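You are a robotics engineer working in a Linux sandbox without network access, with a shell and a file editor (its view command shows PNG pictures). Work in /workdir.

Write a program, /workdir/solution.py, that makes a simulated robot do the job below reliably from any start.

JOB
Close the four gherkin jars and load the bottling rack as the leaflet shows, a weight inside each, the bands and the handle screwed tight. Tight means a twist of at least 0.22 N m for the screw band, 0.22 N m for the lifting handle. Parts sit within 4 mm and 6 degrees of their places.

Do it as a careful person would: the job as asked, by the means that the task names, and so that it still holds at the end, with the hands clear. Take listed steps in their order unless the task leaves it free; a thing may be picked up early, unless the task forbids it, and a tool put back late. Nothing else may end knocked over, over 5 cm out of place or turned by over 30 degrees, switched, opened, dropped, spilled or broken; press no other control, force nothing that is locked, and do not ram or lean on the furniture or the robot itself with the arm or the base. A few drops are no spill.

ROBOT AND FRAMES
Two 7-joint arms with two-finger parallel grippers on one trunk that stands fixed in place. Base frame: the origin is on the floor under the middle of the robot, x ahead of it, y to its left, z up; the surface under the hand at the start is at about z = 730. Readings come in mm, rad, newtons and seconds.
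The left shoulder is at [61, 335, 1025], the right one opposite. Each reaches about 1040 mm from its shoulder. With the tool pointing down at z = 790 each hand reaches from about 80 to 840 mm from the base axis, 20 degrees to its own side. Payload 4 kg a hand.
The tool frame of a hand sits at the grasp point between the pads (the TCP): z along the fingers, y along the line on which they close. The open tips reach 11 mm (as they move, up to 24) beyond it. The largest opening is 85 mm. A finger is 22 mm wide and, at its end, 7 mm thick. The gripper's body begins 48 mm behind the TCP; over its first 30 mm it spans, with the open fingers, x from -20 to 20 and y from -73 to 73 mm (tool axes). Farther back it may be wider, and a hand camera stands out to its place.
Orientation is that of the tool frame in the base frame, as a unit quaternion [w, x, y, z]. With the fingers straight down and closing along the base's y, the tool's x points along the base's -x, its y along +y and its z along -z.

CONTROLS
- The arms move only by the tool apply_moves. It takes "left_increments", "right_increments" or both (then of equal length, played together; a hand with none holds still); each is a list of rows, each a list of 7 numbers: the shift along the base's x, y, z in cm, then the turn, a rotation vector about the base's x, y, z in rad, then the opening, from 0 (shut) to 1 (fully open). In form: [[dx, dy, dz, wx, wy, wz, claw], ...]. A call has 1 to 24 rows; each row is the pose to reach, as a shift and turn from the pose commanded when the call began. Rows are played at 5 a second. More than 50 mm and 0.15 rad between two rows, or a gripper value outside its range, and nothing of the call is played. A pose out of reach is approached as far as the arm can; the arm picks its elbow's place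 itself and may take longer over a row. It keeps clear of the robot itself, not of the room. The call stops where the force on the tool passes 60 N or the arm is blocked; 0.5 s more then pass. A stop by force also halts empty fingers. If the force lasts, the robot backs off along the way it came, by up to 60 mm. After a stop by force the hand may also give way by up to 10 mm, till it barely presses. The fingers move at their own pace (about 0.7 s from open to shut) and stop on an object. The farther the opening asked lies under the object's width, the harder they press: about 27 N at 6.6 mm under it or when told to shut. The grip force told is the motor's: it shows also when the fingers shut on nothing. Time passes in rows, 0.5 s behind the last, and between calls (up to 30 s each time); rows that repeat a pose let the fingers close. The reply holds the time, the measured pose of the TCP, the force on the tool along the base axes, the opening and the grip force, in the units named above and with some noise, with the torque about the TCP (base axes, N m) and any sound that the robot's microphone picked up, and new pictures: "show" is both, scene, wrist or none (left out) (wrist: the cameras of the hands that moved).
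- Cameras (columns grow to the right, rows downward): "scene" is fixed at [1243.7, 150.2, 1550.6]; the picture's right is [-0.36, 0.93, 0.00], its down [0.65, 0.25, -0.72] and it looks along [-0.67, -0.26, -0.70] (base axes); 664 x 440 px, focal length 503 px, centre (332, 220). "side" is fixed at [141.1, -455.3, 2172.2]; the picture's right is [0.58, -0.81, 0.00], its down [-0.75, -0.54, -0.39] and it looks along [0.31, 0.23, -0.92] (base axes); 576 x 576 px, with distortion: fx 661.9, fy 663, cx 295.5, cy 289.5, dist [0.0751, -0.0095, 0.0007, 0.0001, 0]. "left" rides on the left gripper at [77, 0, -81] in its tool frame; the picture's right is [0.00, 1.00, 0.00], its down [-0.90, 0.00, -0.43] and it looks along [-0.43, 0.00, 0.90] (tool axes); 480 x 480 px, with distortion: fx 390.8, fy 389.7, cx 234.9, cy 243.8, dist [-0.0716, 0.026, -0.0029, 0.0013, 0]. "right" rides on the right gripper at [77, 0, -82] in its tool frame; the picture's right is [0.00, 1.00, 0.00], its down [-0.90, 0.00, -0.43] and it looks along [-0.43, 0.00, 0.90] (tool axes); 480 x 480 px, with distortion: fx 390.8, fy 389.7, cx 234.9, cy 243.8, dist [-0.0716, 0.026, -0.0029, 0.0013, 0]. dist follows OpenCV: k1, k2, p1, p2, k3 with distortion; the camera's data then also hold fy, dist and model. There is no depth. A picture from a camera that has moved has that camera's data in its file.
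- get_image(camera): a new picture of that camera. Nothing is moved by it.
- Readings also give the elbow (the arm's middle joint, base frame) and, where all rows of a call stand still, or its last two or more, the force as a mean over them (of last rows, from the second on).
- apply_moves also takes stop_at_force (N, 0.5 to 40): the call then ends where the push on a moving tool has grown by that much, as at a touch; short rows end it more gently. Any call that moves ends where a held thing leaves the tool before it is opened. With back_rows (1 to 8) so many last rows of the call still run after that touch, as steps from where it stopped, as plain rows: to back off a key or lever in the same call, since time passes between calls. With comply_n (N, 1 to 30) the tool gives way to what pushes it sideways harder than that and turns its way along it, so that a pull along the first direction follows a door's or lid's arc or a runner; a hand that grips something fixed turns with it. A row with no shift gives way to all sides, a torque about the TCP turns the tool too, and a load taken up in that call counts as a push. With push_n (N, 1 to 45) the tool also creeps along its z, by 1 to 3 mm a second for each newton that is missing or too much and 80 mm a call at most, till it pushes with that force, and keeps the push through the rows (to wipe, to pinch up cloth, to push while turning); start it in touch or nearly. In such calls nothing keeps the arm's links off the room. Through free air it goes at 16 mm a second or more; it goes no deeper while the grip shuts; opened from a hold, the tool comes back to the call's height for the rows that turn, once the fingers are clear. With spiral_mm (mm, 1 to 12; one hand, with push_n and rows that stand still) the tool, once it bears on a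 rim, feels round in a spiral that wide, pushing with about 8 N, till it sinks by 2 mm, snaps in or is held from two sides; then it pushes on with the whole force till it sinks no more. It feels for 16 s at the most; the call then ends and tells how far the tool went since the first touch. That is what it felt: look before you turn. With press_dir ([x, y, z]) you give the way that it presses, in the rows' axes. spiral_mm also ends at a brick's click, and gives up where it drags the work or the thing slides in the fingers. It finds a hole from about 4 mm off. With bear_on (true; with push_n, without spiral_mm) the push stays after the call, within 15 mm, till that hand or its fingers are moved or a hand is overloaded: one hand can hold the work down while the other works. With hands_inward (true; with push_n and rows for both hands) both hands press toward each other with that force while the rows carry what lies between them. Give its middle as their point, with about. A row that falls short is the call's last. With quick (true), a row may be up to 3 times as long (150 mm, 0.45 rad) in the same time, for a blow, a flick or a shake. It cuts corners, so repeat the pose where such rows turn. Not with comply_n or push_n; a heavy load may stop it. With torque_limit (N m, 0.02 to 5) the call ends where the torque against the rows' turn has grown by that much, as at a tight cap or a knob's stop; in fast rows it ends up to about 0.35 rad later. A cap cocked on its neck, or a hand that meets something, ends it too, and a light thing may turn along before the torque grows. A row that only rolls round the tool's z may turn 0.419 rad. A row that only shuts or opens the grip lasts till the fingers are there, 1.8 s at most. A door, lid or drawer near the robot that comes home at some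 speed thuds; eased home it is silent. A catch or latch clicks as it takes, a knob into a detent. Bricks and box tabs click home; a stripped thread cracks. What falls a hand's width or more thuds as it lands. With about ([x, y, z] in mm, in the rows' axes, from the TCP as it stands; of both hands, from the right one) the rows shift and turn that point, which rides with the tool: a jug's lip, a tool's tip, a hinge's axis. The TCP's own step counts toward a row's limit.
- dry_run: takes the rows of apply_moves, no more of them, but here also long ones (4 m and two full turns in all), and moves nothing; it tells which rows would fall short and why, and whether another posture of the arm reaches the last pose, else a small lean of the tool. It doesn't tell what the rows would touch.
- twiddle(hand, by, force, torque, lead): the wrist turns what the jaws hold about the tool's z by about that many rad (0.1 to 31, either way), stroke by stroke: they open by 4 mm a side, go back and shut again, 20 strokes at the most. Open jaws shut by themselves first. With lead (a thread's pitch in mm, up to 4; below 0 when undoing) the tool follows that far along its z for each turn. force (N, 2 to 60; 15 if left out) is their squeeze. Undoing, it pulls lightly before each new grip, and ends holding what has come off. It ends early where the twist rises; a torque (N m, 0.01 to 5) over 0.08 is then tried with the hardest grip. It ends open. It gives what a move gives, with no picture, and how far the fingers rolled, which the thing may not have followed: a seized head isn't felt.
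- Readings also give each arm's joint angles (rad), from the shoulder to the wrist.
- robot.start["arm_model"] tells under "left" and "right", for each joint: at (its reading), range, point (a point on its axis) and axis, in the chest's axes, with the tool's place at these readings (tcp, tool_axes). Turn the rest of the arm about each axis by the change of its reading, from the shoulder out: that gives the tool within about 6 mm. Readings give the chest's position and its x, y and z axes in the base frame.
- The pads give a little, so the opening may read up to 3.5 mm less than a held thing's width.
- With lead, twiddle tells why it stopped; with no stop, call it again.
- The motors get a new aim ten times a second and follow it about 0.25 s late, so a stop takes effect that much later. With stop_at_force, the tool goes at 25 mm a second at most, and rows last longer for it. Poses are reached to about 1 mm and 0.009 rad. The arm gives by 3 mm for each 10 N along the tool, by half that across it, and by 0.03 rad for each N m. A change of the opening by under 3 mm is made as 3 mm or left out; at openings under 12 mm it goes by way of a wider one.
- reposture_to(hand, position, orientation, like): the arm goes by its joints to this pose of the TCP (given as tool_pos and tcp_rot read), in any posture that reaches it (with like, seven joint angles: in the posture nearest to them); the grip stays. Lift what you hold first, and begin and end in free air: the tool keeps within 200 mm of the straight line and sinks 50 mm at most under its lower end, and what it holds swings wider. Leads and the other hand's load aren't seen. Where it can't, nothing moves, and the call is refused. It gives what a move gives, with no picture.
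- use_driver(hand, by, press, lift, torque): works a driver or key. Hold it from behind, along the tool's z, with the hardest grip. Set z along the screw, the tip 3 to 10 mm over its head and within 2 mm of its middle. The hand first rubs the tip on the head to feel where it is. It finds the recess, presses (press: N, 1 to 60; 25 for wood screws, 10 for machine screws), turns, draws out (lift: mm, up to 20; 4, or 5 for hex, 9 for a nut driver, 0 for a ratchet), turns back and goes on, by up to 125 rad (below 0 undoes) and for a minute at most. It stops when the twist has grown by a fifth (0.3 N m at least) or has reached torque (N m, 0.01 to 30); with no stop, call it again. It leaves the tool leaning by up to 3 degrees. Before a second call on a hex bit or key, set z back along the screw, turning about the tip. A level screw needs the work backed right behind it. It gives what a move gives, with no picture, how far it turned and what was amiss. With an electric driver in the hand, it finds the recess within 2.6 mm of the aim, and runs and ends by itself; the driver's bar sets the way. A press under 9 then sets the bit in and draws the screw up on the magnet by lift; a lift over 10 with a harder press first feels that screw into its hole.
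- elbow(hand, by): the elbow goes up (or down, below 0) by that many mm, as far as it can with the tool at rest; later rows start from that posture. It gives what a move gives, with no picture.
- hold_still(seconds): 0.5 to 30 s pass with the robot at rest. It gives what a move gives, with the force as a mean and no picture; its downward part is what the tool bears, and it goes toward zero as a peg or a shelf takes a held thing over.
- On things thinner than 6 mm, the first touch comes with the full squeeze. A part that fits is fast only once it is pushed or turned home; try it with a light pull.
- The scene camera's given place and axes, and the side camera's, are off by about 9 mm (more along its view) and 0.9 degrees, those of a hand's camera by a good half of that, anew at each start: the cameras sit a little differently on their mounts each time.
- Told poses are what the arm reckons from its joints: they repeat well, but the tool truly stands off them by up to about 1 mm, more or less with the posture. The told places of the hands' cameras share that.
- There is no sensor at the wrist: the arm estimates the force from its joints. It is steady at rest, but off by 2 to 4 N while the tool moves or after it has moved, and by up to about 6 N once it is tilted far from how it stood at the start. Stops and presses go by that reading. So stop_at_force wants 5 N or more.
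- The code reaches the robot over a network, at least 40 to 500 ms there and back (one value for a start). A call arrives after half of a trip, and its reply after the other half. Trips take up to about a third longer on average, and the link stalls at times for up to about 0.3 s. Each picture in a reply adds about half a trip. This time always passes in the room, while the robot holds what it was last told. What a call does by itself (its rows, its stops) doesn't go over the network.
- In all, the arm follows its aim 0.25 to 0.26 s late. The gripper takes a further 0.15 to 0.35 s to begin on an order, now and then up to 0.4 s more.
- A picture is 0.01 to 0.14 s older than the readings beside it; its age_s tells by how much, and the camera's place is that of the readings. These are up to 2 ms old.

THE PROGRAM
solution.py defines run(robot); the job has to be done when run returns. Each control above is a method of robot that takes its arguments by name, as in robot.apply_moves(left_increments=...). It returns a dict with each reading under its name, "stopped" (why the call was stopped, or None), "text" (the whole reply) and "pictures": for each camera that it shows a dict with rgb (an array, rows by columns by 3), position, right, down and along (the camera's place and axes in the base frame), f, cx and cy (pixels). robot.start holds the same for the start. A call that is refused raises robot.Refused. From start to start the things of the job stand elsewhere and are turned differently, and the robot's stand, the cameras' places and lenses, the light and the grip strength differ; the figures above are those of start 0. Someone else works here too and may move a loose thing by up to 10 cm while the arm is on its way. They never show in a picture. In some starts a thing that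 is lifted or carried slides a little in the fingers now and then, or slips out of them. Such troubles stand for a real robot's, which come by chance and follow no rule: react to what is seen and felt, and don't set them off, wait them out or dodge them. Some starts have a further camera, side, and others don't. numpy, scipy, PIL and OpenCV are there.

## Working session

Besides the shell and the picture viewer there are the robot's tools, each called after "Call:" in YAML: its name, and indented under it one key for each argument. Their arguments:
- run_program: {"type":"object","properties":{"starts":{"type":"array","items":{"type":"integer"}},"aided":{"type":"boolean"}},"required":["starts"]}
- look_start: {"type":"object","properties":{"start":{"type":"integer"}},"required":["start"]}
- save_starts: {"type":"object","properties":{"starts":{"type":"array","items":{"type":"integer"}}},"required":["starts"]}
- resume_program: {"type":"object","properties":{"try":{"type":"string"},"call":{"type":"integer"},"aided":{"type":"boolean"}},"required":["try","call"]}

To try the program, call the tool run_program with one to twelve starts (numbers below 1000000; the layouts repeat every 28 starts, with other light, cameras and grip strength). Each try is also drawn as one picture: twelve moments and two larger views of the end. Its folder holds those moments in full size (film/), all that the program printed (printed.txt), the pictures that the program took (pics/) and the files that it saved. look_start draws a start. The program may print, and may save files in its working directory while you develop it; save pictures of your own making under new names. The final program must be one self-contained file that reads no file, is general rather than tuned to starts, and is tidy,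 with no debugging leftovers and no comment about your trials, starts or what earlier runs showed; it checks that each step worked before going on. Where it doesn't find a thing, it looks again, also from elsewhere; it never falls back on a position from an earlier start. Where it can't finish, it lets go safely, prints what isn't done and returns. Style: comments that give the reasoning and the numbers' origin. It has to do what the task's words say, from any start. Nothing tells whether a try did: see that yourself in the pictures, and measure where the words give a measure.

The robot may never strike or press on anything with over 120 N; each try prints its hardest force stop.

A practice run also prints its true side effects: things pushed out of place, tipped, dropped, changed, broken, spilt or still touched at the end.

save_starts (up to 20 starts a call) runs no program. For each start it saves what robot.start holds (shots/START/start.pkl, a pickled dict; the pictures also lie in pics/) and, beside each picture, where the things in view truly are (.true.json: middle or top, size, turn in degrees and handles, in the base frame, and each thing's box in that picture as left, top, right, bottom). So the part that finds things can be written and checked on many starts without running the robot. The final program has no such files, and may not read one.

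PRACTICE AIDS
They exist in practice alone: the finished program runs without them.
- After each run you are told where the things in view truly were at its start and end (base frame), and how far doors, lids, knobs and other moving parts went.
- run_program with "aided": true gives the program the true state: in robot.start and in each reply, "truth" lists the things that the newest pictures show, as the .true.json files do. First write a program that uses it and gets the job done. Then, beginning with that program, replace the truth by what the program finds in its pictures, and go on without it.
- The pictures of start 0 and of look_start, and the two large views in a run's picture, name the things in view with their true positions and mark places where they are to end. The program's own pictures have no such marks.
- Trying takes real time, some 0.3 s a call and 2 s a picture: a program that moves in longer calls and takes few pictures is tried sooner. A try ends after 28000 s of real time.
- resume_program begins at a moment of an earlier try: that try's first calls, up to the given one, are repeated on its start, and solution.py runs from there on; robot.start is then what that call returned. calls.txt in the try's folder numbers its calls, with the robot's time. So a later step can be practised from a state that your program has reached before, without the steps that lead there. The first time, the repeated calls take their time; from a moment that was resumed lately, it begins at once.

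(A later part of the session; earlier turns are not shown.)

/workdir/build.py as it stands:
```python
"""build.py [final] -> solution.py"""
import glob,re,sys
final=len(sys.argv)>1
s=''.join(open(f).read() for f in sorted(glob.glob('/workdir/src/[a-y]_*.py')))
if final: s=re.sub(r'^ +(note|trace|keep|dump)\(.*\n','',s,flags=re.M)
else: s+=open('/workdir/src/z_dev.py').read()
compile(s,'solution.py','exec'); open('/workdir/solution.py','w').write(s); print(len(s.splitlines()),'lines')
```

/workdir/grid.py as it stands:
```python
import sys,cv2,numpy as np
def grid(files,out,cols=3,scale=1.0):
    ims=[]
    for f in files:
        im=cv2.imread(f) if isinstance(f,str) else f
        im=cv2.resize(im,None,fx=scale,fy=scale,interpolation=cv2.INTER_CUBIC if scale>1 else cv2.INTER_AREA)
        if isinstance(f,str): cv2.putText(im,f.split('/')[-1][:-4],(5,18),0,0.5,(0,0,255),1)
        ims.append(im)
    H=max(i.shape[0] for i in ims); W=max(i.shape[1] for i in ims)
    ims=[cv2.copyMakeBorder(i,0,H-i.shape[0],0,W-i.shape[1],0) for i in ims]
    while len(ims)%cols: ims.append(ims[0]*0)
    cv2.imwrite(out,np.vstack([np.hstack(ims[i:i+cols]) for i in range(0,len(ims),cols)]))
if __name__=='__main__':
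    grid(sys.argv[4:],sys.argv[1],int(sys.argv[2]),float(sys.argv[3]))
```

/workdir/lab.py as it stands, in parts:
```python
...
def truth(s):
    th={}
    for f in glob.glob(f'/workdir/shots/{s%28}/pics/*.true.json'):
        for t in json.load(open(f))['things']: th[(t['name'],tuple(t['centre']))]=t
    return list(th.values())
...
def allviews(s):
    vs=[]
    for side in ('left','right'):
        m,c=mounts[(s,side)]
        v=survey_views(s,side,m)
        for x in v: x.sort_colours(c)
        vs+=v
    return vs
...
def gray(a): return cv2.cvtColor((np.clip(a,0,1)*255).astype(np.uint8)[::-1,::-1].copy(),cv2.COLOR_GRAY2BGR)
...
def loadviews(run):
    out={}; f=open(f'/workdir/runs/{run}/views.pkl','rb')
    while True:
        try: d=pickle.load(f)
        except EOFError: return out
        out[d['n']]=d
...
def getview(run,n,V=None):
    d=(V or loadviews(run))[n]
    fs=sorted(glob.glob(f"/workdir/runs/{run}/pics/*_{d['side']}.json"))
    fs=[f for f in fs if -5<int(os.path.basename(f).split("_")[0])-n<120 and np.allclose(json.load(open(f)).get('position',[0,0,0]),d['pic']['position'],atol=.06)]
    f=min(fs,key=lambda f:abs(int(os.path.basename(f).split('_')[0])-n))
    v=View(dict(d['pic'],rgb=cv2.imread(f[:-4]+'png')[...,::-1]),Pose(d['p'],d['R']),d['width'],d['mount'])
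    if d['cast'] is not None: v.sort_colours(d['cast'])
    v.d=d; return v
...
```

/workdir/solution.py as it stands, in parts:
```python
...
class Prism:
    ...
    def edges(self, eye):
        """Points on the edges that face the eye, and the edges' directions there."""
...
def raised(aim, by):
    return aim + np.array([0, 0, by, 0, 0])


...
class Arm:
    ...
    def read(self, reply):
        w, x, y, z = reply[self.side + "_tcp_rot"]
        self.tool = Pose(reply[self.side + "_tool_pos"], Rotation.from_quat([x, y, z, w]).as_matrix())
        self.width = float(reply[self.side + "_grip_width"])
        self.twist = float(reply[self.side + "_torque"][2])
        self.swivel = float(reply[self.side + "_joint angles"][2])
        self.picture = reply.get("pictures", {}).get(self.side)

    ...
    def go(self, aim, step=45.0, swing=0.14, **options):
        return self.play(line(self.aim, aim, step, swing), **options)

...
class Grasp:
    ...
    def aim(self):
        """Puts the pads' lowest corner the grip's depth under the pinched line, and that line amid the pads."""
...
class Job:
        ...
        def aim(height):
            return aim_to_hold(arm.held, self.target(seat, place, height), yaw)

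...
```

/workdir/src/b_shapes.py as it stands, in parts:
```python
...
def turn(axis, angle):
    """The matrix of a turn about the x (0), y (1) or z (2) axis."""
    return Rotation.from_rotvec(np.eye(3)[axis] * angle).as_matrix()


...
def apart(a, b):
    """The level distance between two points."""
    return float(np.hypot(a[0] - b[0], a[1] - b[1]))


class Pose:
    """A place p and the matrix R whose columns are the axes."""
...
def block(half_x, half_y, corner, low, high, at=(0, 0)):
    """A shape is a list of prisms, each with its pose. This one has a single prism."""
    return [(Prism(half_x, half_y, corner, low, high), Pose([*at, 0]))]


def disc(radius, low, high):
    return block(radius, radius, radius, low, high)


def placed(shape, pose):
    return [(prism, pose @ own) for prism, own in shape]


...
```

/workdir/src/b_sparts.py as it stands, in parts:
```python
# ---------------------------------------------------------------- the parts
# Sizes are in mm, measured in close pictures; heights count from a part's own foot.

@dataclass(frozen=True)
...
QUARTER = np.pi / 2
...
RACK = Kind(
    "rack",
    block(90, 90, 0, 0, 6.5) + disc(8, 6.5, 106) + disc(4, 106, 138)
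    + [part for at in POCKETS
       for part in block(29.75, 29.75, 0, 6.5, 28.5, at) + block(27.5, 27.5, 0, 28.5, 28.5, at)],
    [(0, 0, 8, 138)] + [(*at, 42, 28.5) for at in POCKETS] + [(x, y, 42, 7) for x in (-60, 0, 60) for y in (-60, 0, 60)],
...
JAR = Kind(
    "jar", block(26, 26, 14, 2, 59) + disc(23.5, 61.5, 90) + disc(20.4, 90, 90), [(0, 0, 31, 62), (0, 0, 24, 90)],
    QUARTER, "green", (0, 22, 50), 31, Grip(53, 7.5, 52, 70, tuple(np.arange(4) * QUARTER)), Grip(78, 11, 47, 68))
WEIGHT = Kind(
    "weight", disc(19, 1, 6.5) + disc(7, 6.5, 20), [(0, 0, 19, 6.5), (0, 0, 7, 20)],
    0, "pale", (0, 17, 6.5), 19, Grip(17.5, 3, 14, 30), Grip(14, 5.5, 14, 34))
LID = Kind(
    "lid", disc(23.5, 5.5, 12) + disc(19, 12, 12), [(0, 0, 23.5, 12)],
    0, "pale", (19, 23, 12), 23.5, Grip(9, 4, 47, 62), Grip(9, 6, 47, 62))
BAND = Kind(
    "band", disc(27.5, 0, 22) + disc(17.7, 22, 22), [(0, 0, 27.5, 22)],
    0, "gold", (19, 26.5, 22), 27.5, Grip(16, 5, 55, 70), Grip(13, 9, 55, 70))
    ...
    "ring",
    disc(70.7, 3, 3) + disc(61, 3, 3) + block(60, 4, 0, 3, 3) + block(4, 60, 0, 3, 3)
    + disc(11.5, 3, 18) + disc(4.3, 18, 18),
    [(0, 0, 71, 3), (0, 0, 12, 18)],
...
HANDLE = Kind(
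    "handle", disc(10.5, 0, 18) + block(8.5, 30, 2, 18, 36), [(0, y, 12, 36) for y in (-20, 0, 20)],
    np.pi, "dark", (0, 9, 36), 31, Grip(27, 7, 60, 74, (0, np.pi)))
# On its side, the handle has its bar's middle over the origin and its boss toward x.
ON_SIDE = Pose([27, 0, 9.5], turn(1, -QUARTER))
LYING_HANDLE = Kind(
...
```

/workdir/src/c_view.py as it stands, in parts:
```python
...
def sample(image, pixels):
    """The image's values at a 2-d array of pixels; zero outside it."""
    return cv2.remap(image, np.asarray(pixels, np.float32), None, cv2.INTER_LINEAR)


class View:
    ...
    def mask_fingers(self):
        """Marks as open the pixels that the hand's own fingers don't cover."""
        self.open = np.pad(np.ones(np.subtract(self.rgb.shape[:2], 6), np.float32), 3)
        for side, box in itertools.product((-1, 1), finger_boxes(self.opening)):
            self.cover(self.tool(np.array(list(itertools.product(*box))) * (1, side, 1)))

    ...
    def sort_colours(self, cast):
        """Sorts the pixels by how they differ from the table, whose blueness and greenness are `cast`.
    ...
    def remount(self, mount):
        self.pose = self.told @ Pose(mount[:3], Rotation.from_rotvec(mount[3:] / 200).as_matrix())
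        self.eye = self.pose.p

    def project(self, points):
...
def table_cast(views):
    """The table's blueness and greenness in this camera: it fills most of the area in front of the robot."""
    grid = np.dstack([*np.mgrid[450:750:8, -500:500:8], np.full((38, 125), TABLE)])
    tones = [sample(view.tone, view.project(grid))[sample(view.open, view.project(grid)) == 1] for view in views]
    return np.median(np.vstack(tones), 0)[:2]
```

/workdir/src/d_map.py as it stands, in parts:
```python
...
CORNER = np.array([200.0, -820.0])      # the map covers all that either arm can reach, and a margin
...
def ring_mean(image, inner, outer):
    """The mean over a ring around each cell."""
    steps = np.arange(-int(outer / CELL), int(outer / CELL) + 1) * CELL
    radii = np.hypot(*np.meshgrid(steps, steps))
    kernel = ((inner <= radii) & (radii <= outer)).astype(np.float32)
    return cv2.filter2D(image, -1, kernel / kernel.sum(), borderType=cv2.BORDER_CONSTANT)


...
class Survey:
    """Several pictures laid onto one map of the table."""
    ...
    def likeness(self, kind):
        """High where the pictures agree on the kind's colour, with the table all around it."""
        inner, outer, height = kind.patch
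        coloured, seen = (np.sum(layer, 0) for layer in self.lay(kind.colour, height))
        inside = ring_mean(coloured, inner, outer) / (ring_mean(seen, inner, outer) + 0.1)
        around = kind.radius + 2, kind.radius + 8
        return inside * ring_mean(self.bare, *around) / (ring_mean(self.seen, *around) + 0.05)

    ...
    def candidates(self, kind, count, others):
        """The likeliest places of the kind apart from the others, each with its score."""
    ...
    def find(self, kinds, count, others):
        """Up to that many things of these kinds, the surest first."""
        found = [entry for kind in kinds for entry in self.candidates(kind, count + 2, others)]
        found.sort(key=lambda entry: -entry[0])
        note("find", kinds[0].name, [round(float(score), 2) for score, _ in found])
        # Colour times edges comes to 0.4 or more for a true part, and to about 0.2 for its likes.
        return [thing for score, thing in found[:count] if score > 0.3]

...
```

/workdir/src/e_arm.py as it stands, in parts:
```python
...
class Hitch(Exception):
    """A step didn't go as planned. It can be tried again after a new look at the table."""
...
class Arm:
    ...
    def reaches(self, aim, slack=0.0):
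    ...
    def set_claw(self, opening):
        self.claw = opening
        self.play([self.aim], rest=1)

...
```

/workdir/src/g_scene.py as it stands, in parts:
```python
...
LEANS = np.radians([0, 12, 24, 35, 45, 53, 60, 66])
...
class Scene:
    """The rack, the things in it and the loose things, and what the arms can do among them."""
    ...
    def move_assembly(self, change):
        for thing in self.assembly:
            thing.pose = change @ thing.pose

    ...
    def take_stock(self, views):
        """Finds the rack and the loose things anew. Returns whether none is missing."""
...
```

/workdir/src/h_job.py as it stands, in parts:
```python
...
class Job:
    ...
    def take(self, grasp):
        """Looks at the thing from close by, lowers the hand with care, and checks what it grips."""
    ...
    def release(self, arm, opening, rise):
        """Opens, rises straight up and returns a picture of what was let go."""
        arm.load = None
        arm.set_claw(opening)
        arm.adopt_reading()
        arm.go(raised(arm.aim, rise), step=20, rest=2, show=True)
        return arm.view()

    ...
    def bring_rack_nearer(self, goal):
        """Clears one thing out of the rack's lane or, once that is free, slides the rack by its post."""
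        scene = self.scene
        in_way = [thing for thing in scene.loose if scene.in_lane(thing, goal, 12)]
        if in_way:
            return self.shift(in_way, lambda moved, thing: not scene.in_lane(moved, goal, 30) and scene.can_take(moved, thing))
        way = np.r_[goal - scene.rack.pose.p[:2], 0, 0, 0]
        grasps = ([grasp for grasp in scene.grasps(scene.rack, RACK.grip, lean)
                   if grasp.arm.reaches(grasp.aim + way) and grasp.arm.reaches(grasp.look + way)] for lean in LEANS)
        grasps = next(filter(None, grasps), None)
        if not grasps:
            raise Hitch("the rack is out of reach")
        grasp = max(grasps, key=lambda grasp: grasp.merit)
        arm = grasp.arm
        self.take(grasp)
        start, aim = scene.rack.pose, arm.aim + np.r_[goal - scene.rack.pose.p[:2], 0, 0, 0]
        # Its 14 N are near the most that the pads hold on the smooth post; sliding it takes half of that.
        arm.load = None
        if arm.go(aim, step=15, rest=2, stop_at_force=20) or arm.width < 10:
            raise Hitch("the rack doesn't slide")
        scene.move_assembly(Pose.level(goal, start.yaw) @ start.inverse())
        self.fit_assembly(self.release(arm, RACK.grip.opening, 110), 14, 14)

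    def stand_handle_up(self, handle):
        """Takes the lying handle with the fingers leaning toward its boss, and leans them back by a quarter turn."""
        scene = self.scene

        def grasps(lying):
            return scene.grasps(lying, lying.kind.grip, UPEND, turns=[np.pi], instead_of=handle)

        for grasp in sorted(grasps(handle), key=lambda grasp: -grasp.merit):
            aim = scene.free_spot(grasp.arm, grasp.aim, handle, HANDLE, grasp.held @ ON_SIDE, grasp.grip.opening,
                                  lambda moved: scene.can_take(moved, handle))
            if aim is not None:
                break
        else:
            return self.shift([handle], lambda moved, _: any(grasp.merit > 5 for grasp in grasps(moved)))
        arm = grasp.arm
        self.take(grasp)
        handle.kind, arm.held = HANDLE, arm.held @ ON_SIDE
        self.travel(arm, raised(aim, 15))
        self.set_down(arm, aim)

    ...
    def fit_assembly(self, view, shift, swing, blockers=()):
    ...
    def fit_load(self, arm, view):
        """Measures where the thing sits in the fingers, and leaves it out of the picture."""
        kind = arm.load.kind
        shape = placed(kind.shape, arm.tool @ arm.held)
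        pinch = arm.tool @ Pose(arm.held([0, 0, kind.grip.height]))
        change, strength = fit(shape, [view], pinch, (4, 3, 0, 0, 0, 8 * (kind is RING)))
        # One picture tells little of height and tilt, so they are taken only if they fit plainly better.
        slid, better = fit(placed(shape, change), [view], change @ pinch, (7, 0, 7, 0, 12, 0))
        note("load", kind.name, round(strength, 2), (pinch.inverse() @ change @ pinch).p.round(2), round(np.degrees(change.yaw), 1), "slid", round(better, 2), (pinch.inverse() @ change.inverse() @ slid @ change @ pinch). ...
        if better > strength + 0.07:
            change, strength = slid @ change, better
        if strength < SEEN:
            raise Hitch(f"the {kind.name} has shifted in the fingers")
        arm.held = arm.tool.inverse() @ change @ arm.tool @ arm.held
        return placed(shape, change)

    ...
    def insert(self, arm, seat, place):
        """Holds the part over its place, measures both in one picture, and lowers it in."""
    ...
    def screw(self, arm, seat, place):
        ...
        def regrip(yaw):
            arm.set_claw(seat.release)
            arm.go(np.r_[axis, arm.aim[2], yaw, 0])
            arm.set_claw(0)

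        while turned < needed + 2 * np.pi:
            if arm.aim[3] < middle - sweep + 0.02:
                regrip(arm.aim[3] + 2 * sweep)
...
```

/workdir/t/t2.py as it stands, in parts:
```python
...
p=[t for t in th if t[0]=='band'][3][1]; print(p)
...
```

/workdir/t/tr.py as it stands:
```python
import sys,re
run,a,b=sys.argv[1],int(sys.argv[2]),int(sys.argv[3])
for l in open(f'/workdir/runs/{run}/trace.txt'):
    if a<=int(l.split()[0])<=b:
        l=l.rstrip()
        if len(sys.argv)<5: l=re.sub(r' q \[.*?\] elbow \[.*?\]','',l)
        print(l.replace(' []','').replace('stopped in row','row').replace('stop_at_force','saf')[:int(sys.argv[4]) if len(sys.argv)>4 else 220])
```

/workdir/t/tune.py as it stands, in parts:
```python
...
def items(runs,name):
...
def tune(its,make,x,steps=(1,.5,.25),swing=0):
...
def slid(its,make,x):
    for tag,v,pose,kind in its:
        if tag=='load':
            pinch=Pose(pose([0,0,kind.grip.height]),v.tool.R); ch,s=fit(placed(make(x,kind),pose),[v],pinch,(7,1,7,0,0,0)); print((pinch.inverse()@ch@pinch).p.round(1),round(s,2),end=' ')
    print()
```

View /tmp/g.png

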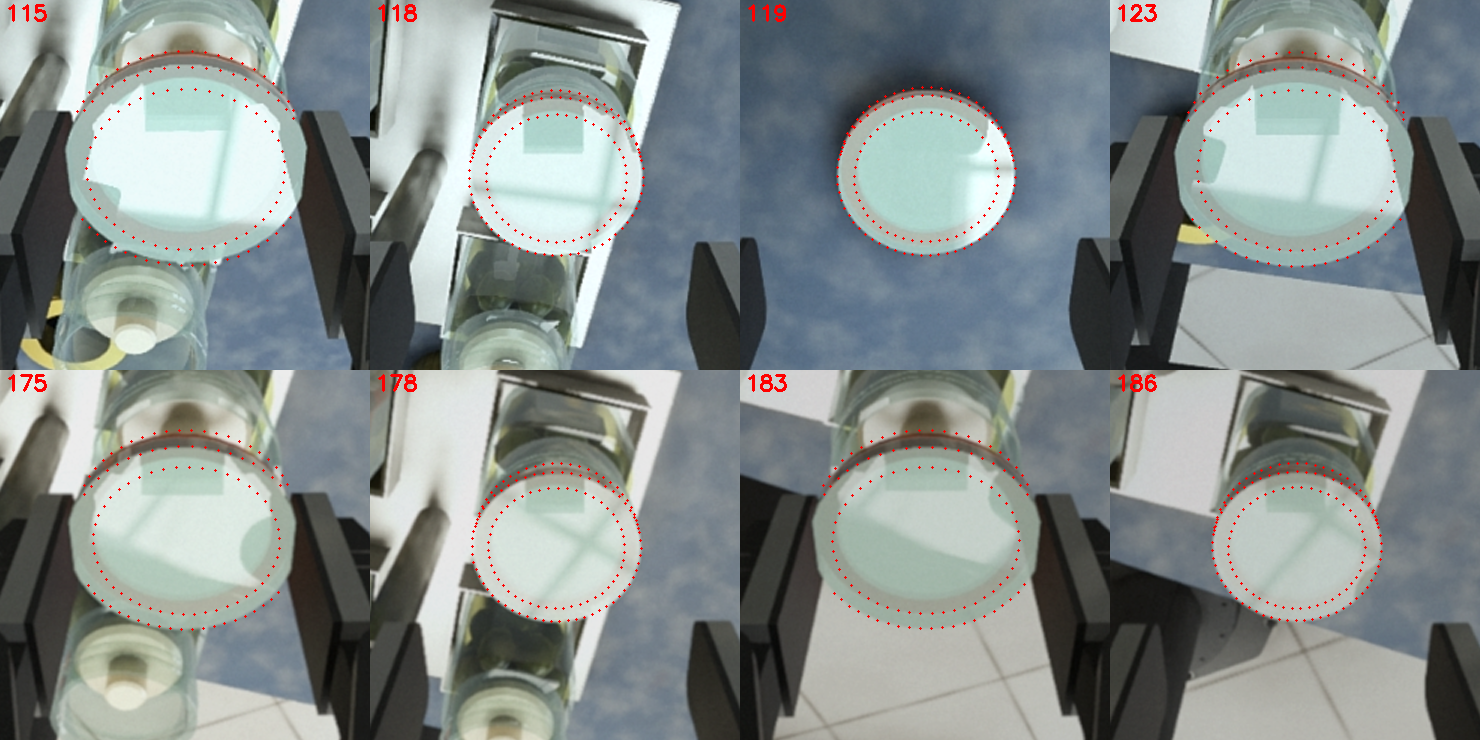

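```bash
cd /workdir; cat > /tmp/a.py <<'E'
import sys; sys.path.insert(0,'t')
from tune import *
R=['015_start0','015_start14','015_start1','014_start1']
its=[i for i in items(R,'handle') if i[3] is not HANDLE]
def make(x,kind): return placed(disc(10.5,1,19)+block(7.25,29,3,19,35),Pose([0,0,x[0]],turn(1,-QUARTER+np.radians(x[1])))@Pose([0,0,-27]))
for t in (-8,0,8): x,_=tune(its,make,[9,t],steps=(2,1,.5),swing=3)
R=R[:2]
its=list(items(R,'lid'))
def make(x,kind): return disc(x[0],x[1],x[2])
x,its=tune(its,make,[23.3,6,12]); slid(its,make,x)
its=list(items(R,'band'))
def make(x,kind): return disc(x[0],x[1],x[2])+disc(x[3],x[2],x[2])
x,its=tune(its,make,[27.5,0,22,17.7],steps=(.5,.25)); slid(its,make,x)
its=list(items(R,'weight'))
def make(x,kind): return disc(x[0],x[1],x[2])+disc(x[3],x[2],x[4])
x,its=tune(its,make,[19,1,6.5,7,20],steps=(.5,.25)); slid(its,make,x)
its=list(items(R,'hold-down ring'))+list(items(R,'ring'))
def make(x,kind): return disc(x[0],x[2],x[2])+disc(x[1],x[2],x[2])+block(60,x[3],0,x[2],x[2])+block(x[3],60,0,x[2],x[2])+disc(x[4],x[2],x[5])+disc(x[6],x[5],x[5])
x,its=tune(its,make,[70.7,61,3,4,11.5,18,4.3],steps=(.5,.25),swing=1); slid(its,make,x)
its=list(items(R,'jar'))
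def make(x,kind): return block(x[0],x[0],x[1],x[2],x[3])+disc(x[4],x[5],x[6])+disc(x[7],x[6],x[6])
x,its=tune(its,make,[26,14,2,59,23.5,61.5,90,20.4],steps=(.5,.25),swing=1); slid(its,make,x)
E
time python3 /tmp/a.py
```

```text
start 0.614
[11. -3.] 0.64 {'down': (0.62, 0.61), 'look': (0.65, 0.61)}
start 0.633
[11. -3.] 0.64 {'down': (0.62, 0.61), 'look': (0.65, 0.61)}
start 0.617
[9.5 4. ] 0.626 {'down': (0.61, 0.59), 'look': (0.63, 0.61)}
start 0.693
[23.3  6.5 12. ] 0.694 {'down': (0.75, 0.73), 'look': (0.77, 0.73), 'placed': (0.63, 0.59), 'load': (0.63, 0.54)}
[ 0.1  0.  -0.1] 0.68 [ 0.1 -0.1 -0.2] 0.65 [ 0.1  0.  -0.2] 0.65 [-0.1 -0.   0.3] 0.69 [ 0.3  0.  -0.4] 0.67 [ 0.3  0.1 -0.4] 0.59 [ 0.8  0.  -1.4] 0.65 [ 0.3  0.2 -0.4] 0.55 
start 0.718
[27.   0.5 22.  17.7] 0.739 {'down': (0.74, 0.74), 'look': (0.76, 0.74), 'placed': (0.7, 0.69), 'load': (0.75, 0.71)}
[ 0.2 -0.1 -0.4] 0.77 [ 0.1 -0.   0. ] 0.73 [-0.4 -0.   0.4] 0.75 [ 0.4 -0.1 -0.3] 0.79 [ 0.1 -0.   0.1] 0.77 [ 0.4 -0.  -0.5] 0.77 [-0.1  0.1  0.1] 0.71 [ 0.1 -0.1 -0.1] 0.75 
start 0.538
[19.    2.5   6.5   6.25 20.  ] 0.573 {'look': (0.66, 0.63), 'placed': (0.45, 0.43), 'load': (0.6, 0.49)}
[-0.2  0.1  0.4] 0.63 [ 0.3  0.  -0.4] 0.58 [ 0.4  0.  -0.4] 0.69 [ 0.3 -0.  -0.4] 0.65 [ 0.2  0.1 -0.1] 0.56 [ 0.5 -0.  -0.8] 0.5 [-0.2  0.   0.1] 0.62 [ 0.4 -0.1 -0.6] 0.63 
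start 0.692
[70.45 60.75  3.    3.75 12.   18.    4.55] 0.704 {'look': (0.78, 0.78), 'placed': (0.66, 0.66), 'load': (0.67, 0.65)}
[-0.1 -0.   0.4] 0.68 [0.1 0.1 0. ] 0.65 
start 0.572
[26.   14.5   3.75 59.   23.5  62.   89.5  20.65] 0.579 {'down': (0.59, 0.48), 'look': (0.61, 0.52), 'placed': (0.59, 0.55), 'load': (0.51, 0.47)}
[-0.1 -0.   0.3] 0.54 [-0.2 -0.   0.3] 0.53 [ 0.1 -0.  -0.1] 0.54 [-0.1 -0.   0. ] 0.54 [-0.1  0.   0. ] 0.47 [ 0.2 -0.1 -0.2] 0.49 [-0.2 -0.2  0.4] 0.5 [ 0.5  0.2 -0.9] 0.49 
real	1m3.014s
user	1m50.939s
sys	0m1.094s
```

```bash
cd /workdir; cat > t/sub.py <<'E'
def sub(f,a,b):
    f='/workdir/src/'+f if '/' not in f else f
    s=open(f).read(); assert s.count(a)==1,(f,a,s.count(a)); open(f,'w').write(s.replace(a,b))
E
python3 - <<'E'
import sys; sys.path.insert(0,'t')
from sub import sub
f='b_sparts.py'
sub(f,'block(26, 26, 14, 2, 59) + disc(23.5, 61.5, 90) + disc(20.4, 90, 90)','block(26, 26, 14.5, 3, 59) + disc(23.5, 62, 89.5) + disc(20.6, 89.5, 89.5)')
sub(f,'disc(19, 1, 6.5) + disc(7, 6.5, 20)','disc(19, 2.5, 6.5) + disc(6.3, 6.5, 20)')
sub(f,'disc(23.5, 5.5, 12) + disc(19, 12, 12)','disc(23.3, 6.5, 12)')
sub(f,'disc(27.5, 0, 22) + disc(17.7, 22, 22)','disc(27, 0.5, 22) + disc(17.7, 22, 22)')
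sub(f,'''disc(70.7, 3, 3) + disc(61, 3, 3) + block(60, 4, 0, 3, 3) + block(4, 60, 0, 3, 3)
    + disc(11.5, 3, 18) + disc(4.3, 18, 18),''','''disc(70.5, 3, 3) + disc(60.8, 3, 3) + block(60, 3.8, 0, 3, 3) + block(3.8, 60, 0, 3, 3)
    + disc(12, 3, 18) + disc(4.5, 18, 18),''')
sub(f,'disc(10.5, 0, 18) + block(8.5, 30, 2, 18, 36)','disc(10.5, 1, 19) + block(7.3, 29, 3, 19, 35)')
sub(f,'Pose([27, 0, 9.5], turn','Pose([27, 0, 10.5], turn')
sub(f,"# Sizes are in mm, measured in close pictures; heights count from a part's own foot.","# Sizes are in mm, measured in close pictures; heights count from a part's own foot.\n# A shape follows the outline that a camera sees, which lies a little inside rounded edges.")
E
python3 t/tr.py 015_start1 73 76; grep -n -E " 25[0-9]\.[0-9] s" runs/015_start1/calls.txt; cat t/t2.py | head -30
cat > t/exp.sh <<'E'
#!/bin/bash
# exp.sh file : solution = library + the run() in file
cd /workdir; python3 build.py >/dev/null; cat $1 >> solution.py
E
chmod +x t/exp.sh
cat > /tmp/e.py <<'E'

def run(robot):
    arm=Arm(robot,'right'); arm.claw=0; z0=arm.tool.p[2]
    def st(tag):
        r=robot.hold_still(seconds=0.6); arm.read(r); print(tag,round(r['time_s'],1),'cmd',(arm.aim[:3]).round(1),'at',arm.tool.p.round(1),'F',r['right_wrist_force'],'T',r['right_torque'],'w',arm.width,r['right_grip_force'])
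    def pic(): robot.get_image(camera='right')
    st('start'); pic()
    for i in range(6):
        arm.go(raised(arm.aim,8),step=8,rest=1); st('lift')
        if arm.tool.p[2]-z0>14: break
    pic(); robot.hold_still(seconds=8); st('held'); pic()
    end=arm.aim+[-240,60,0,0,0]
    print(arm.go(end,step=15)); st('carried'); pic()
    robot.get_image(camera='scene')
    for i in range(14):
        arm.go(raised(arm.aim,-4),rest=1); st('down')
        if arm.aim[2]<z0-3: break
    pic()
E
t/exp.sh /tmp/e.py
```

```text
73 246.6 right 19 aim [793.38, -84.17, 939.81, -2.81, 0.42] err [-0.2, 0.6, 0.3] rot 0.5 w 49.1 F [1.6, 0.2, 1.3] T 0.0  
74 251.7 right 8 aim [793.38, -83.33, 835.81, -2.81, 0.42] err [0.2, -0.7, -0.5] rot 0.3 w 49.1 F [1.7, 1.0, 2.3] T -0.1 {'saf': 8.0} 
75 253.2 right 2 aim [793.38, -83.33, 835.81, -2.81, 0.42] err [0.0, -0.2, -0.6] rot 0.3 w 15.6 F [0.5, 1.5, 3.2] T -0.23  
76 256.6 right 20 aim [534.19, -42.01, 835.81, -2.81, 0.42] err [190.3, -30.7, 0.6] rot 0.2 w 0.0 F [1.2, -0.1, 1.5] T -0.08 {'saf': 20} STOP row 5 (right hand): the held thing left the tool; the commanded pose is now th
75:75 251.7 s apply_moves
76:76 253.2 s apply_moves
77:77 256.6 s apply_moves
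78:78 258.0 s apply_moves
79:79 259.6 s apply_moves
from lab import *
s=7; vs=allviews(s); ims=[]
th=pickle.load(open(f'/tmp/things{s}.pkl','rb'))
p=[t for t in th if t[0]=='band'][3][1]; print(p)
for v in vs:
    c=v.project(p+[0,0,22])
    if 0<c[0]<480 and 0<c[1]<480:
        g=np.dstack(np.meshgrid(np.arange(-60,60,.5),np.arange(-60,60,.5)))+c
        ims.append(np.vstack([sample(v.rgb,g)[...,::-1].astype(np.uint8),gray(sample(v.colours['gold']*.7+.3*v.open,g))[::-1,::-1]]))
grid.grid(ims,'/tmp/g.png',len(ims))
```

Call:
resume_program:
  try: "runs/015_start1"
  call: 76

```text
start 1: the program ran to its end; ended at 296 s after 35 calls; force stops 0; side effects: none; picture: runs/016_start1/film.png
truly, at the start (base frame, mm): bottling rack middle [799.0, -82.0, 799.0], turned 97.0 degrees; square gherkin jar middle [468.0, -21.0, 775.0], turned 106.0 degrees; pickle weight middle [451.0, -199.0, 740.0], turned -166.0 degrees; glass lid middle [480.0, 225.0, 736.0], turned -142.0 degrees; square gherkin jar middle [641.0, 50.0, 775.0], turned 97.0 degrees; pickle weight middle [621.0, 141.0, 740.0], turned -26.0 degrees; glass lid middle [560.0, -250.0, 736.0], turned 50.0 degrees; square gherkin jar middle [841.0, 273.0, 775.0], turned -144.0 degrees; pickle weight middle [655.0, 250.0, 740.0], turned -27.0 degrees; glass lid middle [560.0, 221.0, 736.0], turned 78.0 degrees; square gherkin jar middle [740.0, 366.0, 775.0], turned 56.0 degrees; pickle weight middle [881.0, 109.0, 740.0], turned 170.0 degrees; glass lid middle [592.0, 374.0, 736.0], turned -39.0 degrees; hold-down ring middle [470.0, -447.0, 739.0], turned -169.0 degrees; screw band middle [693.0, -289.0, 741.0], turned 72.0 degrees; screw band middle [447.0, -308.0, 741.0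], turned 74.0 degrees
truly, at the end (base frame, mm): bottling rack middle [604.0, -33.0, 799.0], turned 92.0 degrees; square gherkin jar middle [499.0, 120.0, 775.0], turned 103.0 degrees; pickle weight middle [451.0, -199.0, 740.0], turned -166.0 degrees; glass lid middle [480.0, 225.0, 736.0], turned -142.0 degrees; square gherkin jar middle [630.0, 84.0, 775.0], turned 89.0 degrees; pickle weight middle [621.0, 141.0, 740.0], turned -26.0 degrees; glass lid middle [560.0, -250.0, 736.0], turned 50.0 degrees; square gherkin jar middle [841.0, 273.0, 775.0], turned -144.0 degrees; pickle weight middle [655.0, 250.0, 740.0], turned -27.0 degrees; glass lid middle [560.0, 221.0, 736.0], turned 78.0 degrees; square gherkin jar middle [740.0, 366.0, 775.0], turned 56.0 degrees; pickle weight middle [881.0, 109.0, 740.0], turned 170.0 degrees; glass lid middle [592.0, 374.0, 736.0], turned -39.0 degrees; hold-down ring middle [470.0, -447.0, 739.0], turned -169.0 degrees; screw band middle [693.0, -289.0, 741.0], turned 72.0 degrees; screw band middle [447.0, -308.0, 741.0], turned 74.0 degrees
start 254.4 cmd [793.3 -83.4 835. ] at [793.3 -83.4 835. ] F [0.1, 1.9, 3.4] T [-0.11, 0.29, -0.1] w 15.6 20.7
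lift 256.6 cmd [793.3 -83.4 843. ] at [793.3 -83.2 835.1] F [3.7, 3.0, -5.8] T [-0.2, 0.37, -0.2] w 15.6 21.0
lift 258.8 cmd [793.3 -83.4 851. ] at [791.4 -85.2 835.7] F [0.5, 0.0, -7.1] T [0.08, 0.65, -0.04] w 15.6 20.4
lift 260.9 cmd [793.3 -83.4 859. ] at [790.6 -85.9 835.9] F [3.2, 0.8, -8.1] T [-0.04, 0.6, -0.03] w 15.6 20.7
lift 263.5 cmd [788.5 -87.2 836.1] at [788.6 -87.2 836.1] F [-1.0, -1.1, 3.2] T [-0.21, 0.7, 0.1] w 15.6 20.9
lift 265.6 cmd [788.5 -87.2 844.1] at [788.  -87.5 836.2] F [4.1, 1.9, -3.9] T [-0.19, 0.62, 0.03] w 15.6 20.4
lift 267.7 cmd [788.5 -87.2 852.1] at [786.1 -88.5 836.6] F [0.9, 1.4, -3.7] T [-0.26, 0.33, 0.01] w 15.6 20.7
held 277.5 cmd [788.5 -87.2 852.1] at [786.1 -88.6 836.6] F [1.1, 1.3, -3.8] T [-0.22, 0.35, -0.05] w 15.6 21.1
True
carried 282.6 cmd [555.9 -27.7 854.2] at [555.8 -27.7 854.2] F [2.5, -0.3, 1.8] T [0.05, 0.57, 0.0] w 0.0 15.9
down 285.0 cmd [555.9 -27.7 850.2] at [555.8 -27.7 850.2] F [1.4, -0.1, 2.0] T [-0.21, 0.43, 0.01] w 0.0 15.2
down 287.1 cmd [555.9 -27.7 846.2] at [555.6 -28.1 846.3] F [0.1, 0.2, 3.5] T [-0.25, 0.4, -0.17] w 0.0 14.7
down 289.3 cmd [555.9 -27.7 842.2] at [555.8 -27.8 842.2] F [1.6, -1.1, 3.5] T [-0.12, 0.57, -0.09] w 0.0 15.2
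down 291.4 cmd [555.9 -27.7 838.2] at [555.9 -28.3 838.5] F [1.4, -0.5, 2.7] T [-0.15, 0.36, -0.1] w 0.0 15.7
down 293.5 cmd [555.9 -27.7 834.2] at [555.7 -28.4 834.2] F [1.1, 0.0, 1.7] T [-0.17, 0.31, 0.05] w 0.0 14.9
down 295.6 cmd [555.9 -27.7 830.2] at [555.8 -28.2 830.6] F [1.1, -0.2, 1.8] T [0.09, 0.35, 0.1] w 0.0 15.1
```

```bash
cd /workdir; grep -E "find" runs/015_start1/notes.txt | awk '$1==44||$1==58||$1==119||$1==122||$1==136||$1==178||$1==24' | cut -c1-100; cat t/mkscenes.py; python3 - <<'E'
from lab import *
print([(s,[(round(t['centre'][0]),round(t['centre'][1]),round(t.get('turn',t.get('yaw',0)) if not isinstance(t.get('turn'),list) else 0)) for t in truth(s) if t['name']=='bottling rack'][:1]) for s in range(28)]); print(truth(0)[0])
E
```

```text
24 72 find rack [0.62, 0.16, 0.11]
24 72 find band [0.69, 0.67, 0.56, 0.43]
24 72 find lid [0.58, 0.54, 0.54, 0.53, 0.16, 0.15]
24 72 find weight [0.66, 0.63, 0.61, 0.59, 0.16, 0.12]
24 72 find jar [0.49, 0.46, 0.46, 0.45, 0.13, 0.0]
24 72 find ring [0.56, 0.1, 0.08]
24 72 find handle [0.51, 0.31, 0.14, 0.12, 0.0, 0.0]
44 146 find rack [0.6, 0.17, 0.11]
44 146 find band [0.7, 0.67, 0.55, 0.4]
44 146 find lid [0.58, 0.57, 0.57, 0.55, 0.08, 0.0]
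44 146 find weight [0.64, 0.63, 0.61, 0.5, 0.15, 0.13]
44 146 find jar [0.54, 0.48, 0.45, 0.18, 0.0, 0.0]
44 146 find ring [0.57]
44 146 find handle [0.54, 0.36, 0.16, 0.16, 0.0]
58 193 find rack [0.64, 0.18, 0.08]
58 193 find band [0.76, 0.75, 0.61, 0.52]
58 193 find lid [0.59, 0.58, 0.58, 0.57, 0.13, 0.0]
58 193 find weight [0.66, 0.65, 0.65, 0.63, 0.15, 0.13]
58 193 find jar [0.54, 0.53, 0.48, 0.18, 0.18, 0.17]
58 193 find ring [0.58, 0.05]
58 193 find handle [0.51, 0.35, 0.14, 0.13, 0.0]
122 403 find rack [0.6, 0.17, 0.06]
122 403 find band [0.72, 0.66, 0.59, 0.49]
122 403 find lid [0.57, 0.57, 0.56, 0.55, 0.12, 0.11]
122 403 find weight [0.64, 0.62, 0.62, 0.53, 0.12, 0.09]
122 403 find jar [0.55, 0.52, 0.41, 0.17, 0.14, 0.0]
122 403 find ring [0.58]
122 403 find handle [0.53, 0.39, 0.12, 0.11, 0.09, 0.0]
136 452 find rack [0.63, 0.17, 0.07]
136 452 find band [0.77, 0.74, 0.58, 0.55]
136 452 find lid [0.59, 0.58, 0.57, 0.57, 0.12, 0.12]
136 452 find weight [0.66, 0.66, 0.64, 0.62, 0.1, 0.09]
136 452 find jar [0.55, 0.53, 0.53, 0.5, 0.21, 0.17]
136 452 find ring [0.58, 0.08]
136 452 find handle [0.51, 0.4, 0.1, 0.0]
178 611 find rack [0.63, 0.17, 0.11]
178 611 find band [0.7, 0.66, 0.57, 0.44]
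178 611 find lid [0.58, 0.57, 0.56, 0.56, 0.11, 0.0]
178 611 find weight [0.64, 0.63, 0.62, 0.51, 0.15, 0.13]
178 611 find jar [0.53, 0.49, 0.45, 0.17, 0.16, 0.0]
178 611 find ring [0.57, 0.1]
178 611 find handle [0.53, 0.42, 0.16, 0.13, 0.0]
from lab import *
names={id(v):k for k,v in ns.items() if isinstance(v,Kind)}
for s in SS[int(sys.argv[1])::2]:
    sc=Scene([]); ok=sc.take_stock(allviews(s))
    f=lambda t:(names[id(t.kind)],t.pose.p,t.pose.R)
    pickle.dump(dict(assembly=[f(sc.rack)],loose=[f(t) for t in sc.loose],room=sc.room.astype(np.float16),walls=sc.walls),open(f'scenes/{s}.pkl','wb'))
    print(s,ok,len(sc.loose),len(sc.walls))
[(0, [(519, -120, 88)]), (1, [(799, -82, 97)]), (2, [(660, 0, -90)]), (3, [(669, -116, -94)]), (4, [(766, 14, -172)]), (5, [(588, -89, -103)]), (6, [(629, 1, -166)]), (7, [(773, 89, 11)]), (8, [(602, 55, -86)]), (9, [(613, -12, -89)]), (10, [(595, -114, 104)]), (11, [(562, -35, -88)]), (12, [(660, -100, -90)]), (13, [(552, -122, 91)]), (14, [(705, -103, -84)]), (15, [(614, -41, -89)]), (16, [(588, -55, -94)]), (17, [(820, 32, -147)]), (18, [(609, 28, -87)]), (19, [(630, -37, 85)]), (20, [(567, -29, -91)]), (21, [(604, -151, -91)]), (22, [(610, -50, -90)]), (23, [(714, -6, -91)]), (24, [(588, -8, -11)]), (25, [(596, -166, -94)]), (26, [(657, -62, -84)]), (27, [(668, -37, 180)])]
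{'name': 'bottling rack', 'centre': [519.0, -120.0, 799.0], 'size': [180.0, 180.0, 138.0], 'yaw': 88.0, 'tilt': 0, 'foot_top_z': [730.0, 868.0], 'box': [-15, 110, 116, 277]}
```

```bash
cd /workdir; cat > t/sv.py <<'E'
from lab import *
def surveys(run):
    """yields (n, views, found-state) for each take_stock of a run"""
    V=loadviews(run); notes=[l.split() for l in open(f'runs/{run}/notes.txt')]
    mo={w[3]:np.array(' '.join(w[4:]).split(']')[0].strip('[').split(),float) for w in notes if w[2]=='mount'}
    last=0; used={int(w[0]) for w in notes if w[2] in('look','load','down','rack','placed')}
    for w in notes:
        if w[2:4]==['find','rack']:
            n=int(w[0]); ks=[k for k in V if last<k<=n and k not in used and (V[k]['p'][2]>1040 or V[k]['cast'] is None)]
            yield n,(lambda ks=ks:mk(run,ks,V,mo))
        if w[2]=='scene': last=int(w[0])
_c={}
def mk(run,ks,V,mo):
    vs=[getview(run,k,V) for k in ks]
    for side in mo:
        mine=[v for v in vs if v.d['side']==side]
        if (run,side) not in _c: _c[run,side]=next((d['cast'] for d in V.values() if d['side']==side and d['cast'] is not None),None)
        c=_c[run,side] if _c[run,side] is not None else table_cast(mine)
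        for v in mine: v.remount(mo[side]); v.mask_fingers(); v.sort_colours(c)
    return vs
E
cat > /tmp/a.py <<'E'
import sys; sys.path.insert(0,'t')
from sv import *
S=dict(surveys('015_start1')); print(list(S))
ims=[]
for n in (58,122):
    vs=S[n](); sv=Survey(vs); L=sv.likeness(JAR); print(len(vs))
    rack=sv.find([RACK],1,[])
    for sc,t in sv.candidates(JAR,6,rack): print(n,round(sc,2),t.pose.p[:2].round(),L[tuple(((t.pose.p[:2]-CORNER)/2).round().astype(int))].round(2))
    ims.append(gray(L)[60:400,150:600])
    if n==58:
        for v in vs:
            c=v.project([464,-71,775.])
            if 0<c[0]<480 and 0<c[1]<480:
                g=np.dstack(np.meshgrid(np.arange(-75,75,.9),np.arange(-75,75,.9)))+c
                ims.append(np.vstack([sample(v.rgb,g)[...,::-1].astype(np.uint8),gray(sample(v.colours['green']*.7+.3*v.open,g))[::-1,::-1]]))
grid.grid([ims[0],ims[-1],np.hstack(ims[1:-1])],'/tmp/g.png',2)
E
python3 /tmp/a.py
```

```text
[24, 44, 58, 93, 122, 136, 157, 178, 192]
24
58 0.53 [741. 366.] 0.77
58 0.54 [842. 272.] 0.71
58 0.48 [464. -71.] 0.8
58 0.18 [1107.  479.] 0.76
58 0.18 [1106.  111.] 0.57
58 0.16 [1107.  159.] 0.61
12
122 0.52 [701. 160.] 0.85
122 0.54 [740. 366.] 0.77
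122 0.42 [501. 120.] 0.8
122 0.17 [1112.  522.] 0.75
122 0.14 [1112.  463.] 0.75
122 0.0 [1096.  396.] 0.19
```

View /tmp/g.png

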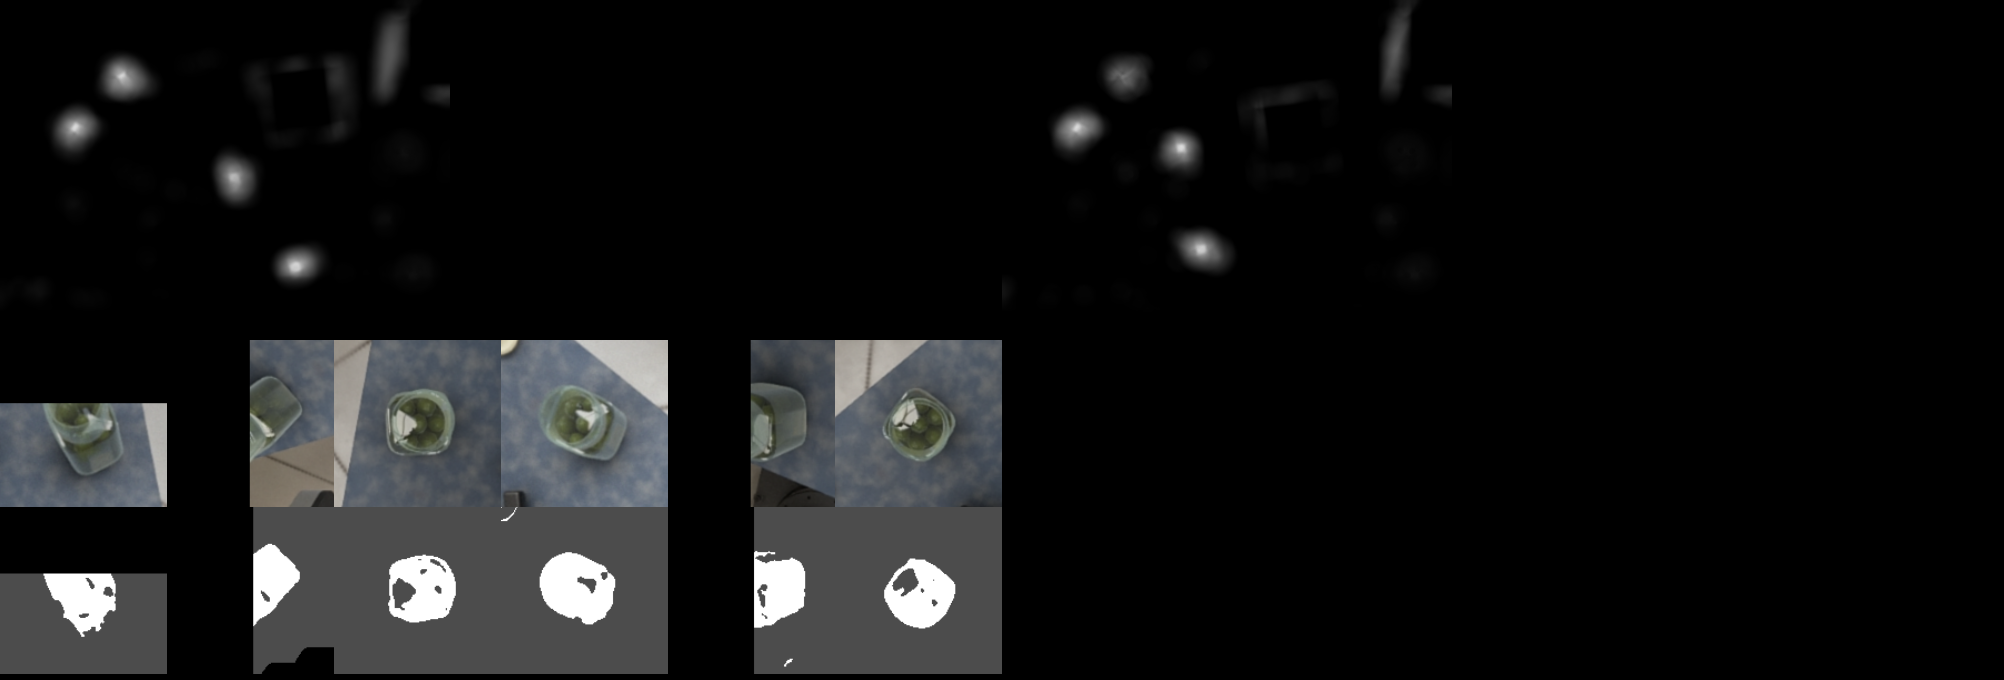

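```bash
cd /workdir; python3 - <<'E'
import sys; sys.path.insert(0,'t')
from sub import sub
sub('d_map.py','ring_mean(self.bare, *around) / (ring_mean(self.seen, *around) + 0.05)','ring_mean(self.bare, *around) / np.maximum(ring_mean(self.seen, *around), 0.85)')
sub('d_map.py','count + 2, others','count + 4, others')
s=open('src/h_job.py').read()
a=s.index('        way = np.r_[goal - scene.rack.pose.p[:2], 0, 0, 0]'); b=s.index('    def stand_handle_up')
s=s[:a]+'''        # The post creeps along the pads as it is pulled, so the grip is renewed every 80 mm.
        for legs in range(int(np.ceil(apart(goal, scene.rack.pose.p) / 80)), 0, -1):
            self.haul_rack(np.r_[(goal - scene.rack.pose.p[:2]) / legs, 0, 0, 0])

    def haul_rack(self, way):
        scene = self.scene
        grasps = ([grasp for grasp in scene.grasps(scene.rack, RACK.grip, lean)
                   if grasp.arm.reaches(grasp.aim + way) and grasp.arm.reaches(grasp.look + way)] for lean in LEANS)
        grasps = next(filter(None, grasps), None)
        if not grasps:
            raise Hitch("the rack is out of reach")
        grasp = max(grasps, key=lambda grasp: grasp.merit + 3 * (grasp.arm is self.busy))
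        self.take(grasp)
        arm, start, end = grasp.arm, grasp.arm.aim, grasp.arm.aim + way
        # The rack weighs 14 N. An outstretched arm lifts only about 10 N of that, and slides it with the rest.
        arm.load = None
        stopped = (arm.go(raised(start, 11), step=6, rest=2) or arm.go(raised(end, 11), step=8, rest=1)
                   or arm.go(end, step=3, rest=1))
        if stopped or arm.width < 10:
            raise Hitch("the rack doesn't follow the hand")
        scene.move_assembly(Pose([*way[:2], 0]))
        self.fit_assembly(self.release(arm, RACK.grip.opening, 110), 14, 10)

'''+s[b:]
s=s.replace('once that is free, slides the rack by its post','once that is free, moves the rack by its post')
s=s.replace('''            arm.go(np.r_[axis, arm.aim[2], yaw, 0])
            arm.set_claw(0)
''','''            arm.go(np.r_[axis, arm.aim[2], yaw, 0])
            arm.set_claw(0)
            if abs(arm.width - seat.kind.grip.width) > 3.5:
                raise Hitch(f"the {seat.kind.name} has come off its thread")
''')
s=s.replace('if better > strength + 0.07:','if better > strength + 0.06:')
open('src/h_job.py','w').write(s)
E
cat > /tmp/a.py <<'E'
import sys; sys.path.insert(0,'t')
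from sv import *
log=[]
ns['note']=lambda *a:log.append(a)
def go(tag,vs):
    log.clear(); sc=Scene([]); t0=time.time(); ok=sc.take_stock(vs)
    need=dict(rack=1,band=4,lid=4,weight=4,jar=4,ring=1,handle=1)
    print(tag,ok,round(time.time()-t0),' '.join(f"{a[1]} {a[2][need[a[1]]-1]}/{(a[2]+[0])[need[a[1]]]}" for a in log),flush=True)
jobs=[(f'1:{n}',f) for n,f in surveys('015_start1') if n in(24,44,122,178)]+[(s,lambda s=s:allviews(s)) for s in SS]
for tag,f in jobs[int(sys.argv[1])::2]: go(tag,f())
E
export OMP_NUM_THREADS=1 OPENBLAS_NUM_THREADS=1; python3 /tmp/a.py 0 > /tmp/o0 & python3 /tmp/a.py 1 > /tmp/o1; wait; cat /tmp/o0 /tmp/o1
```

```text
1:24 True 14 rack 0.65/0.17 band 0.45/0 lid 0.72/0.19 weight 0.64/0.12 jar 0.47/0.09 ring 0.59/0.09 handle 0.59/0.35
1:122 True 12 rack 0.64/0.18 band 0.51/0 lid 0.72/0.21 weight 0.57/0.23 jar 0.32/0.12 ring 0.6/0 handle 0.59/0.46
1 True 14 rack 0.63/0.18 band 0.51/0 lid 0.71/0.22 weight 0.65/0.16 jar 0.51/0.15 ring 0.56/0.1 handle 0.6/0.38
3 True 13 rack 0.64/0.19 band 0.6/0 lid 0.69/0.23 weight 0.67/0.2 jar 0.49/0.16 ring 0.69/0.08 handle 0.62/0.41
12 True 15 rack 0.66/0.18 band 0.5/0 lid 0.64/0.23 weight 0.66/0.23 jar 0.52/0.13 ring 0.73/0.11 handle 0.66/0.38
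17 True 14 rack 0.62/0.19 band 0.62/0 lid 0.61/0.2 weight 0.64/0.2 jar 0.45/0.22 ring 0.65/0.07 handle 0.62/0.41
25 True 16 rack 0.66/0.15 band 0.37/0 lid 0.71/0.22 weight 0.66/0.11 jar 0.49/0.12 ring 0.72/0.1 handle 0.61/0.36
9 True 14 rack 0.59/0.21 band 0.49/0 lid 0.66/0.2 weight 0.44/0.18 jar 0.52/0.2 ring 0.73/0.14 handle 0.62/0.44
1:44 True 12 rack 0.63/0.18 band 0.42/0 lid 0.72/0.22 weight 0.54/0.22 jar 0.46/0.13 ring 0.6/0.08 handle 0.62/0.38
1:178 True 13 rack 0.66/0.18 band 0.46/0 lid 0.73/0.22 weight 0.55/0.23 jar 0.46/0.12 ring 0.6/0.1 handle 0.61/0.46
2 True 14 rack 0.63/0.16 band 0.53/0 lid 0.56/0.18 weight 0.66/0.19 jar 0.57/0.12 ring 0.7/0.12 handle 0.6/0.35
7 True 14 rack 0.58/0.15 band 0.53/0 lid 0.63/0.19 weight 0.61/0.18 jar 0.47/0.16 ring 0.67/0.1 handle 0.55/0.37
14 True 13 rack 0.64/0.18 band 0.57/0.15 lid 0.49/0.2 weight 0.58/0.22 jar 0.5/0.13 ring 0.67/0.08 handle 0.63/0.38
23 True 14 rack 0.62/0.18 band 0.49/0.12 lid 0.64/0.18 weight 0.6/0.18 jar 0.51/0.12 ring 0.63/0.1 handle 0.55/0.33
6 True 15 rack 0.64/0.18 band 0.62/0.09 lid 0.69/0.26 weight 0.68/0.17 jar 0.48/0.12 ring 0.7/0.09 handle 0.62/0.36
13 True 13 rack 0.6/0.18 band 0.41/0 lid 0.71/0.2 weight 0.66/0.17 jar 0.54/0.0 ring 0.73/0.1 handle 0.54/0.42
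```

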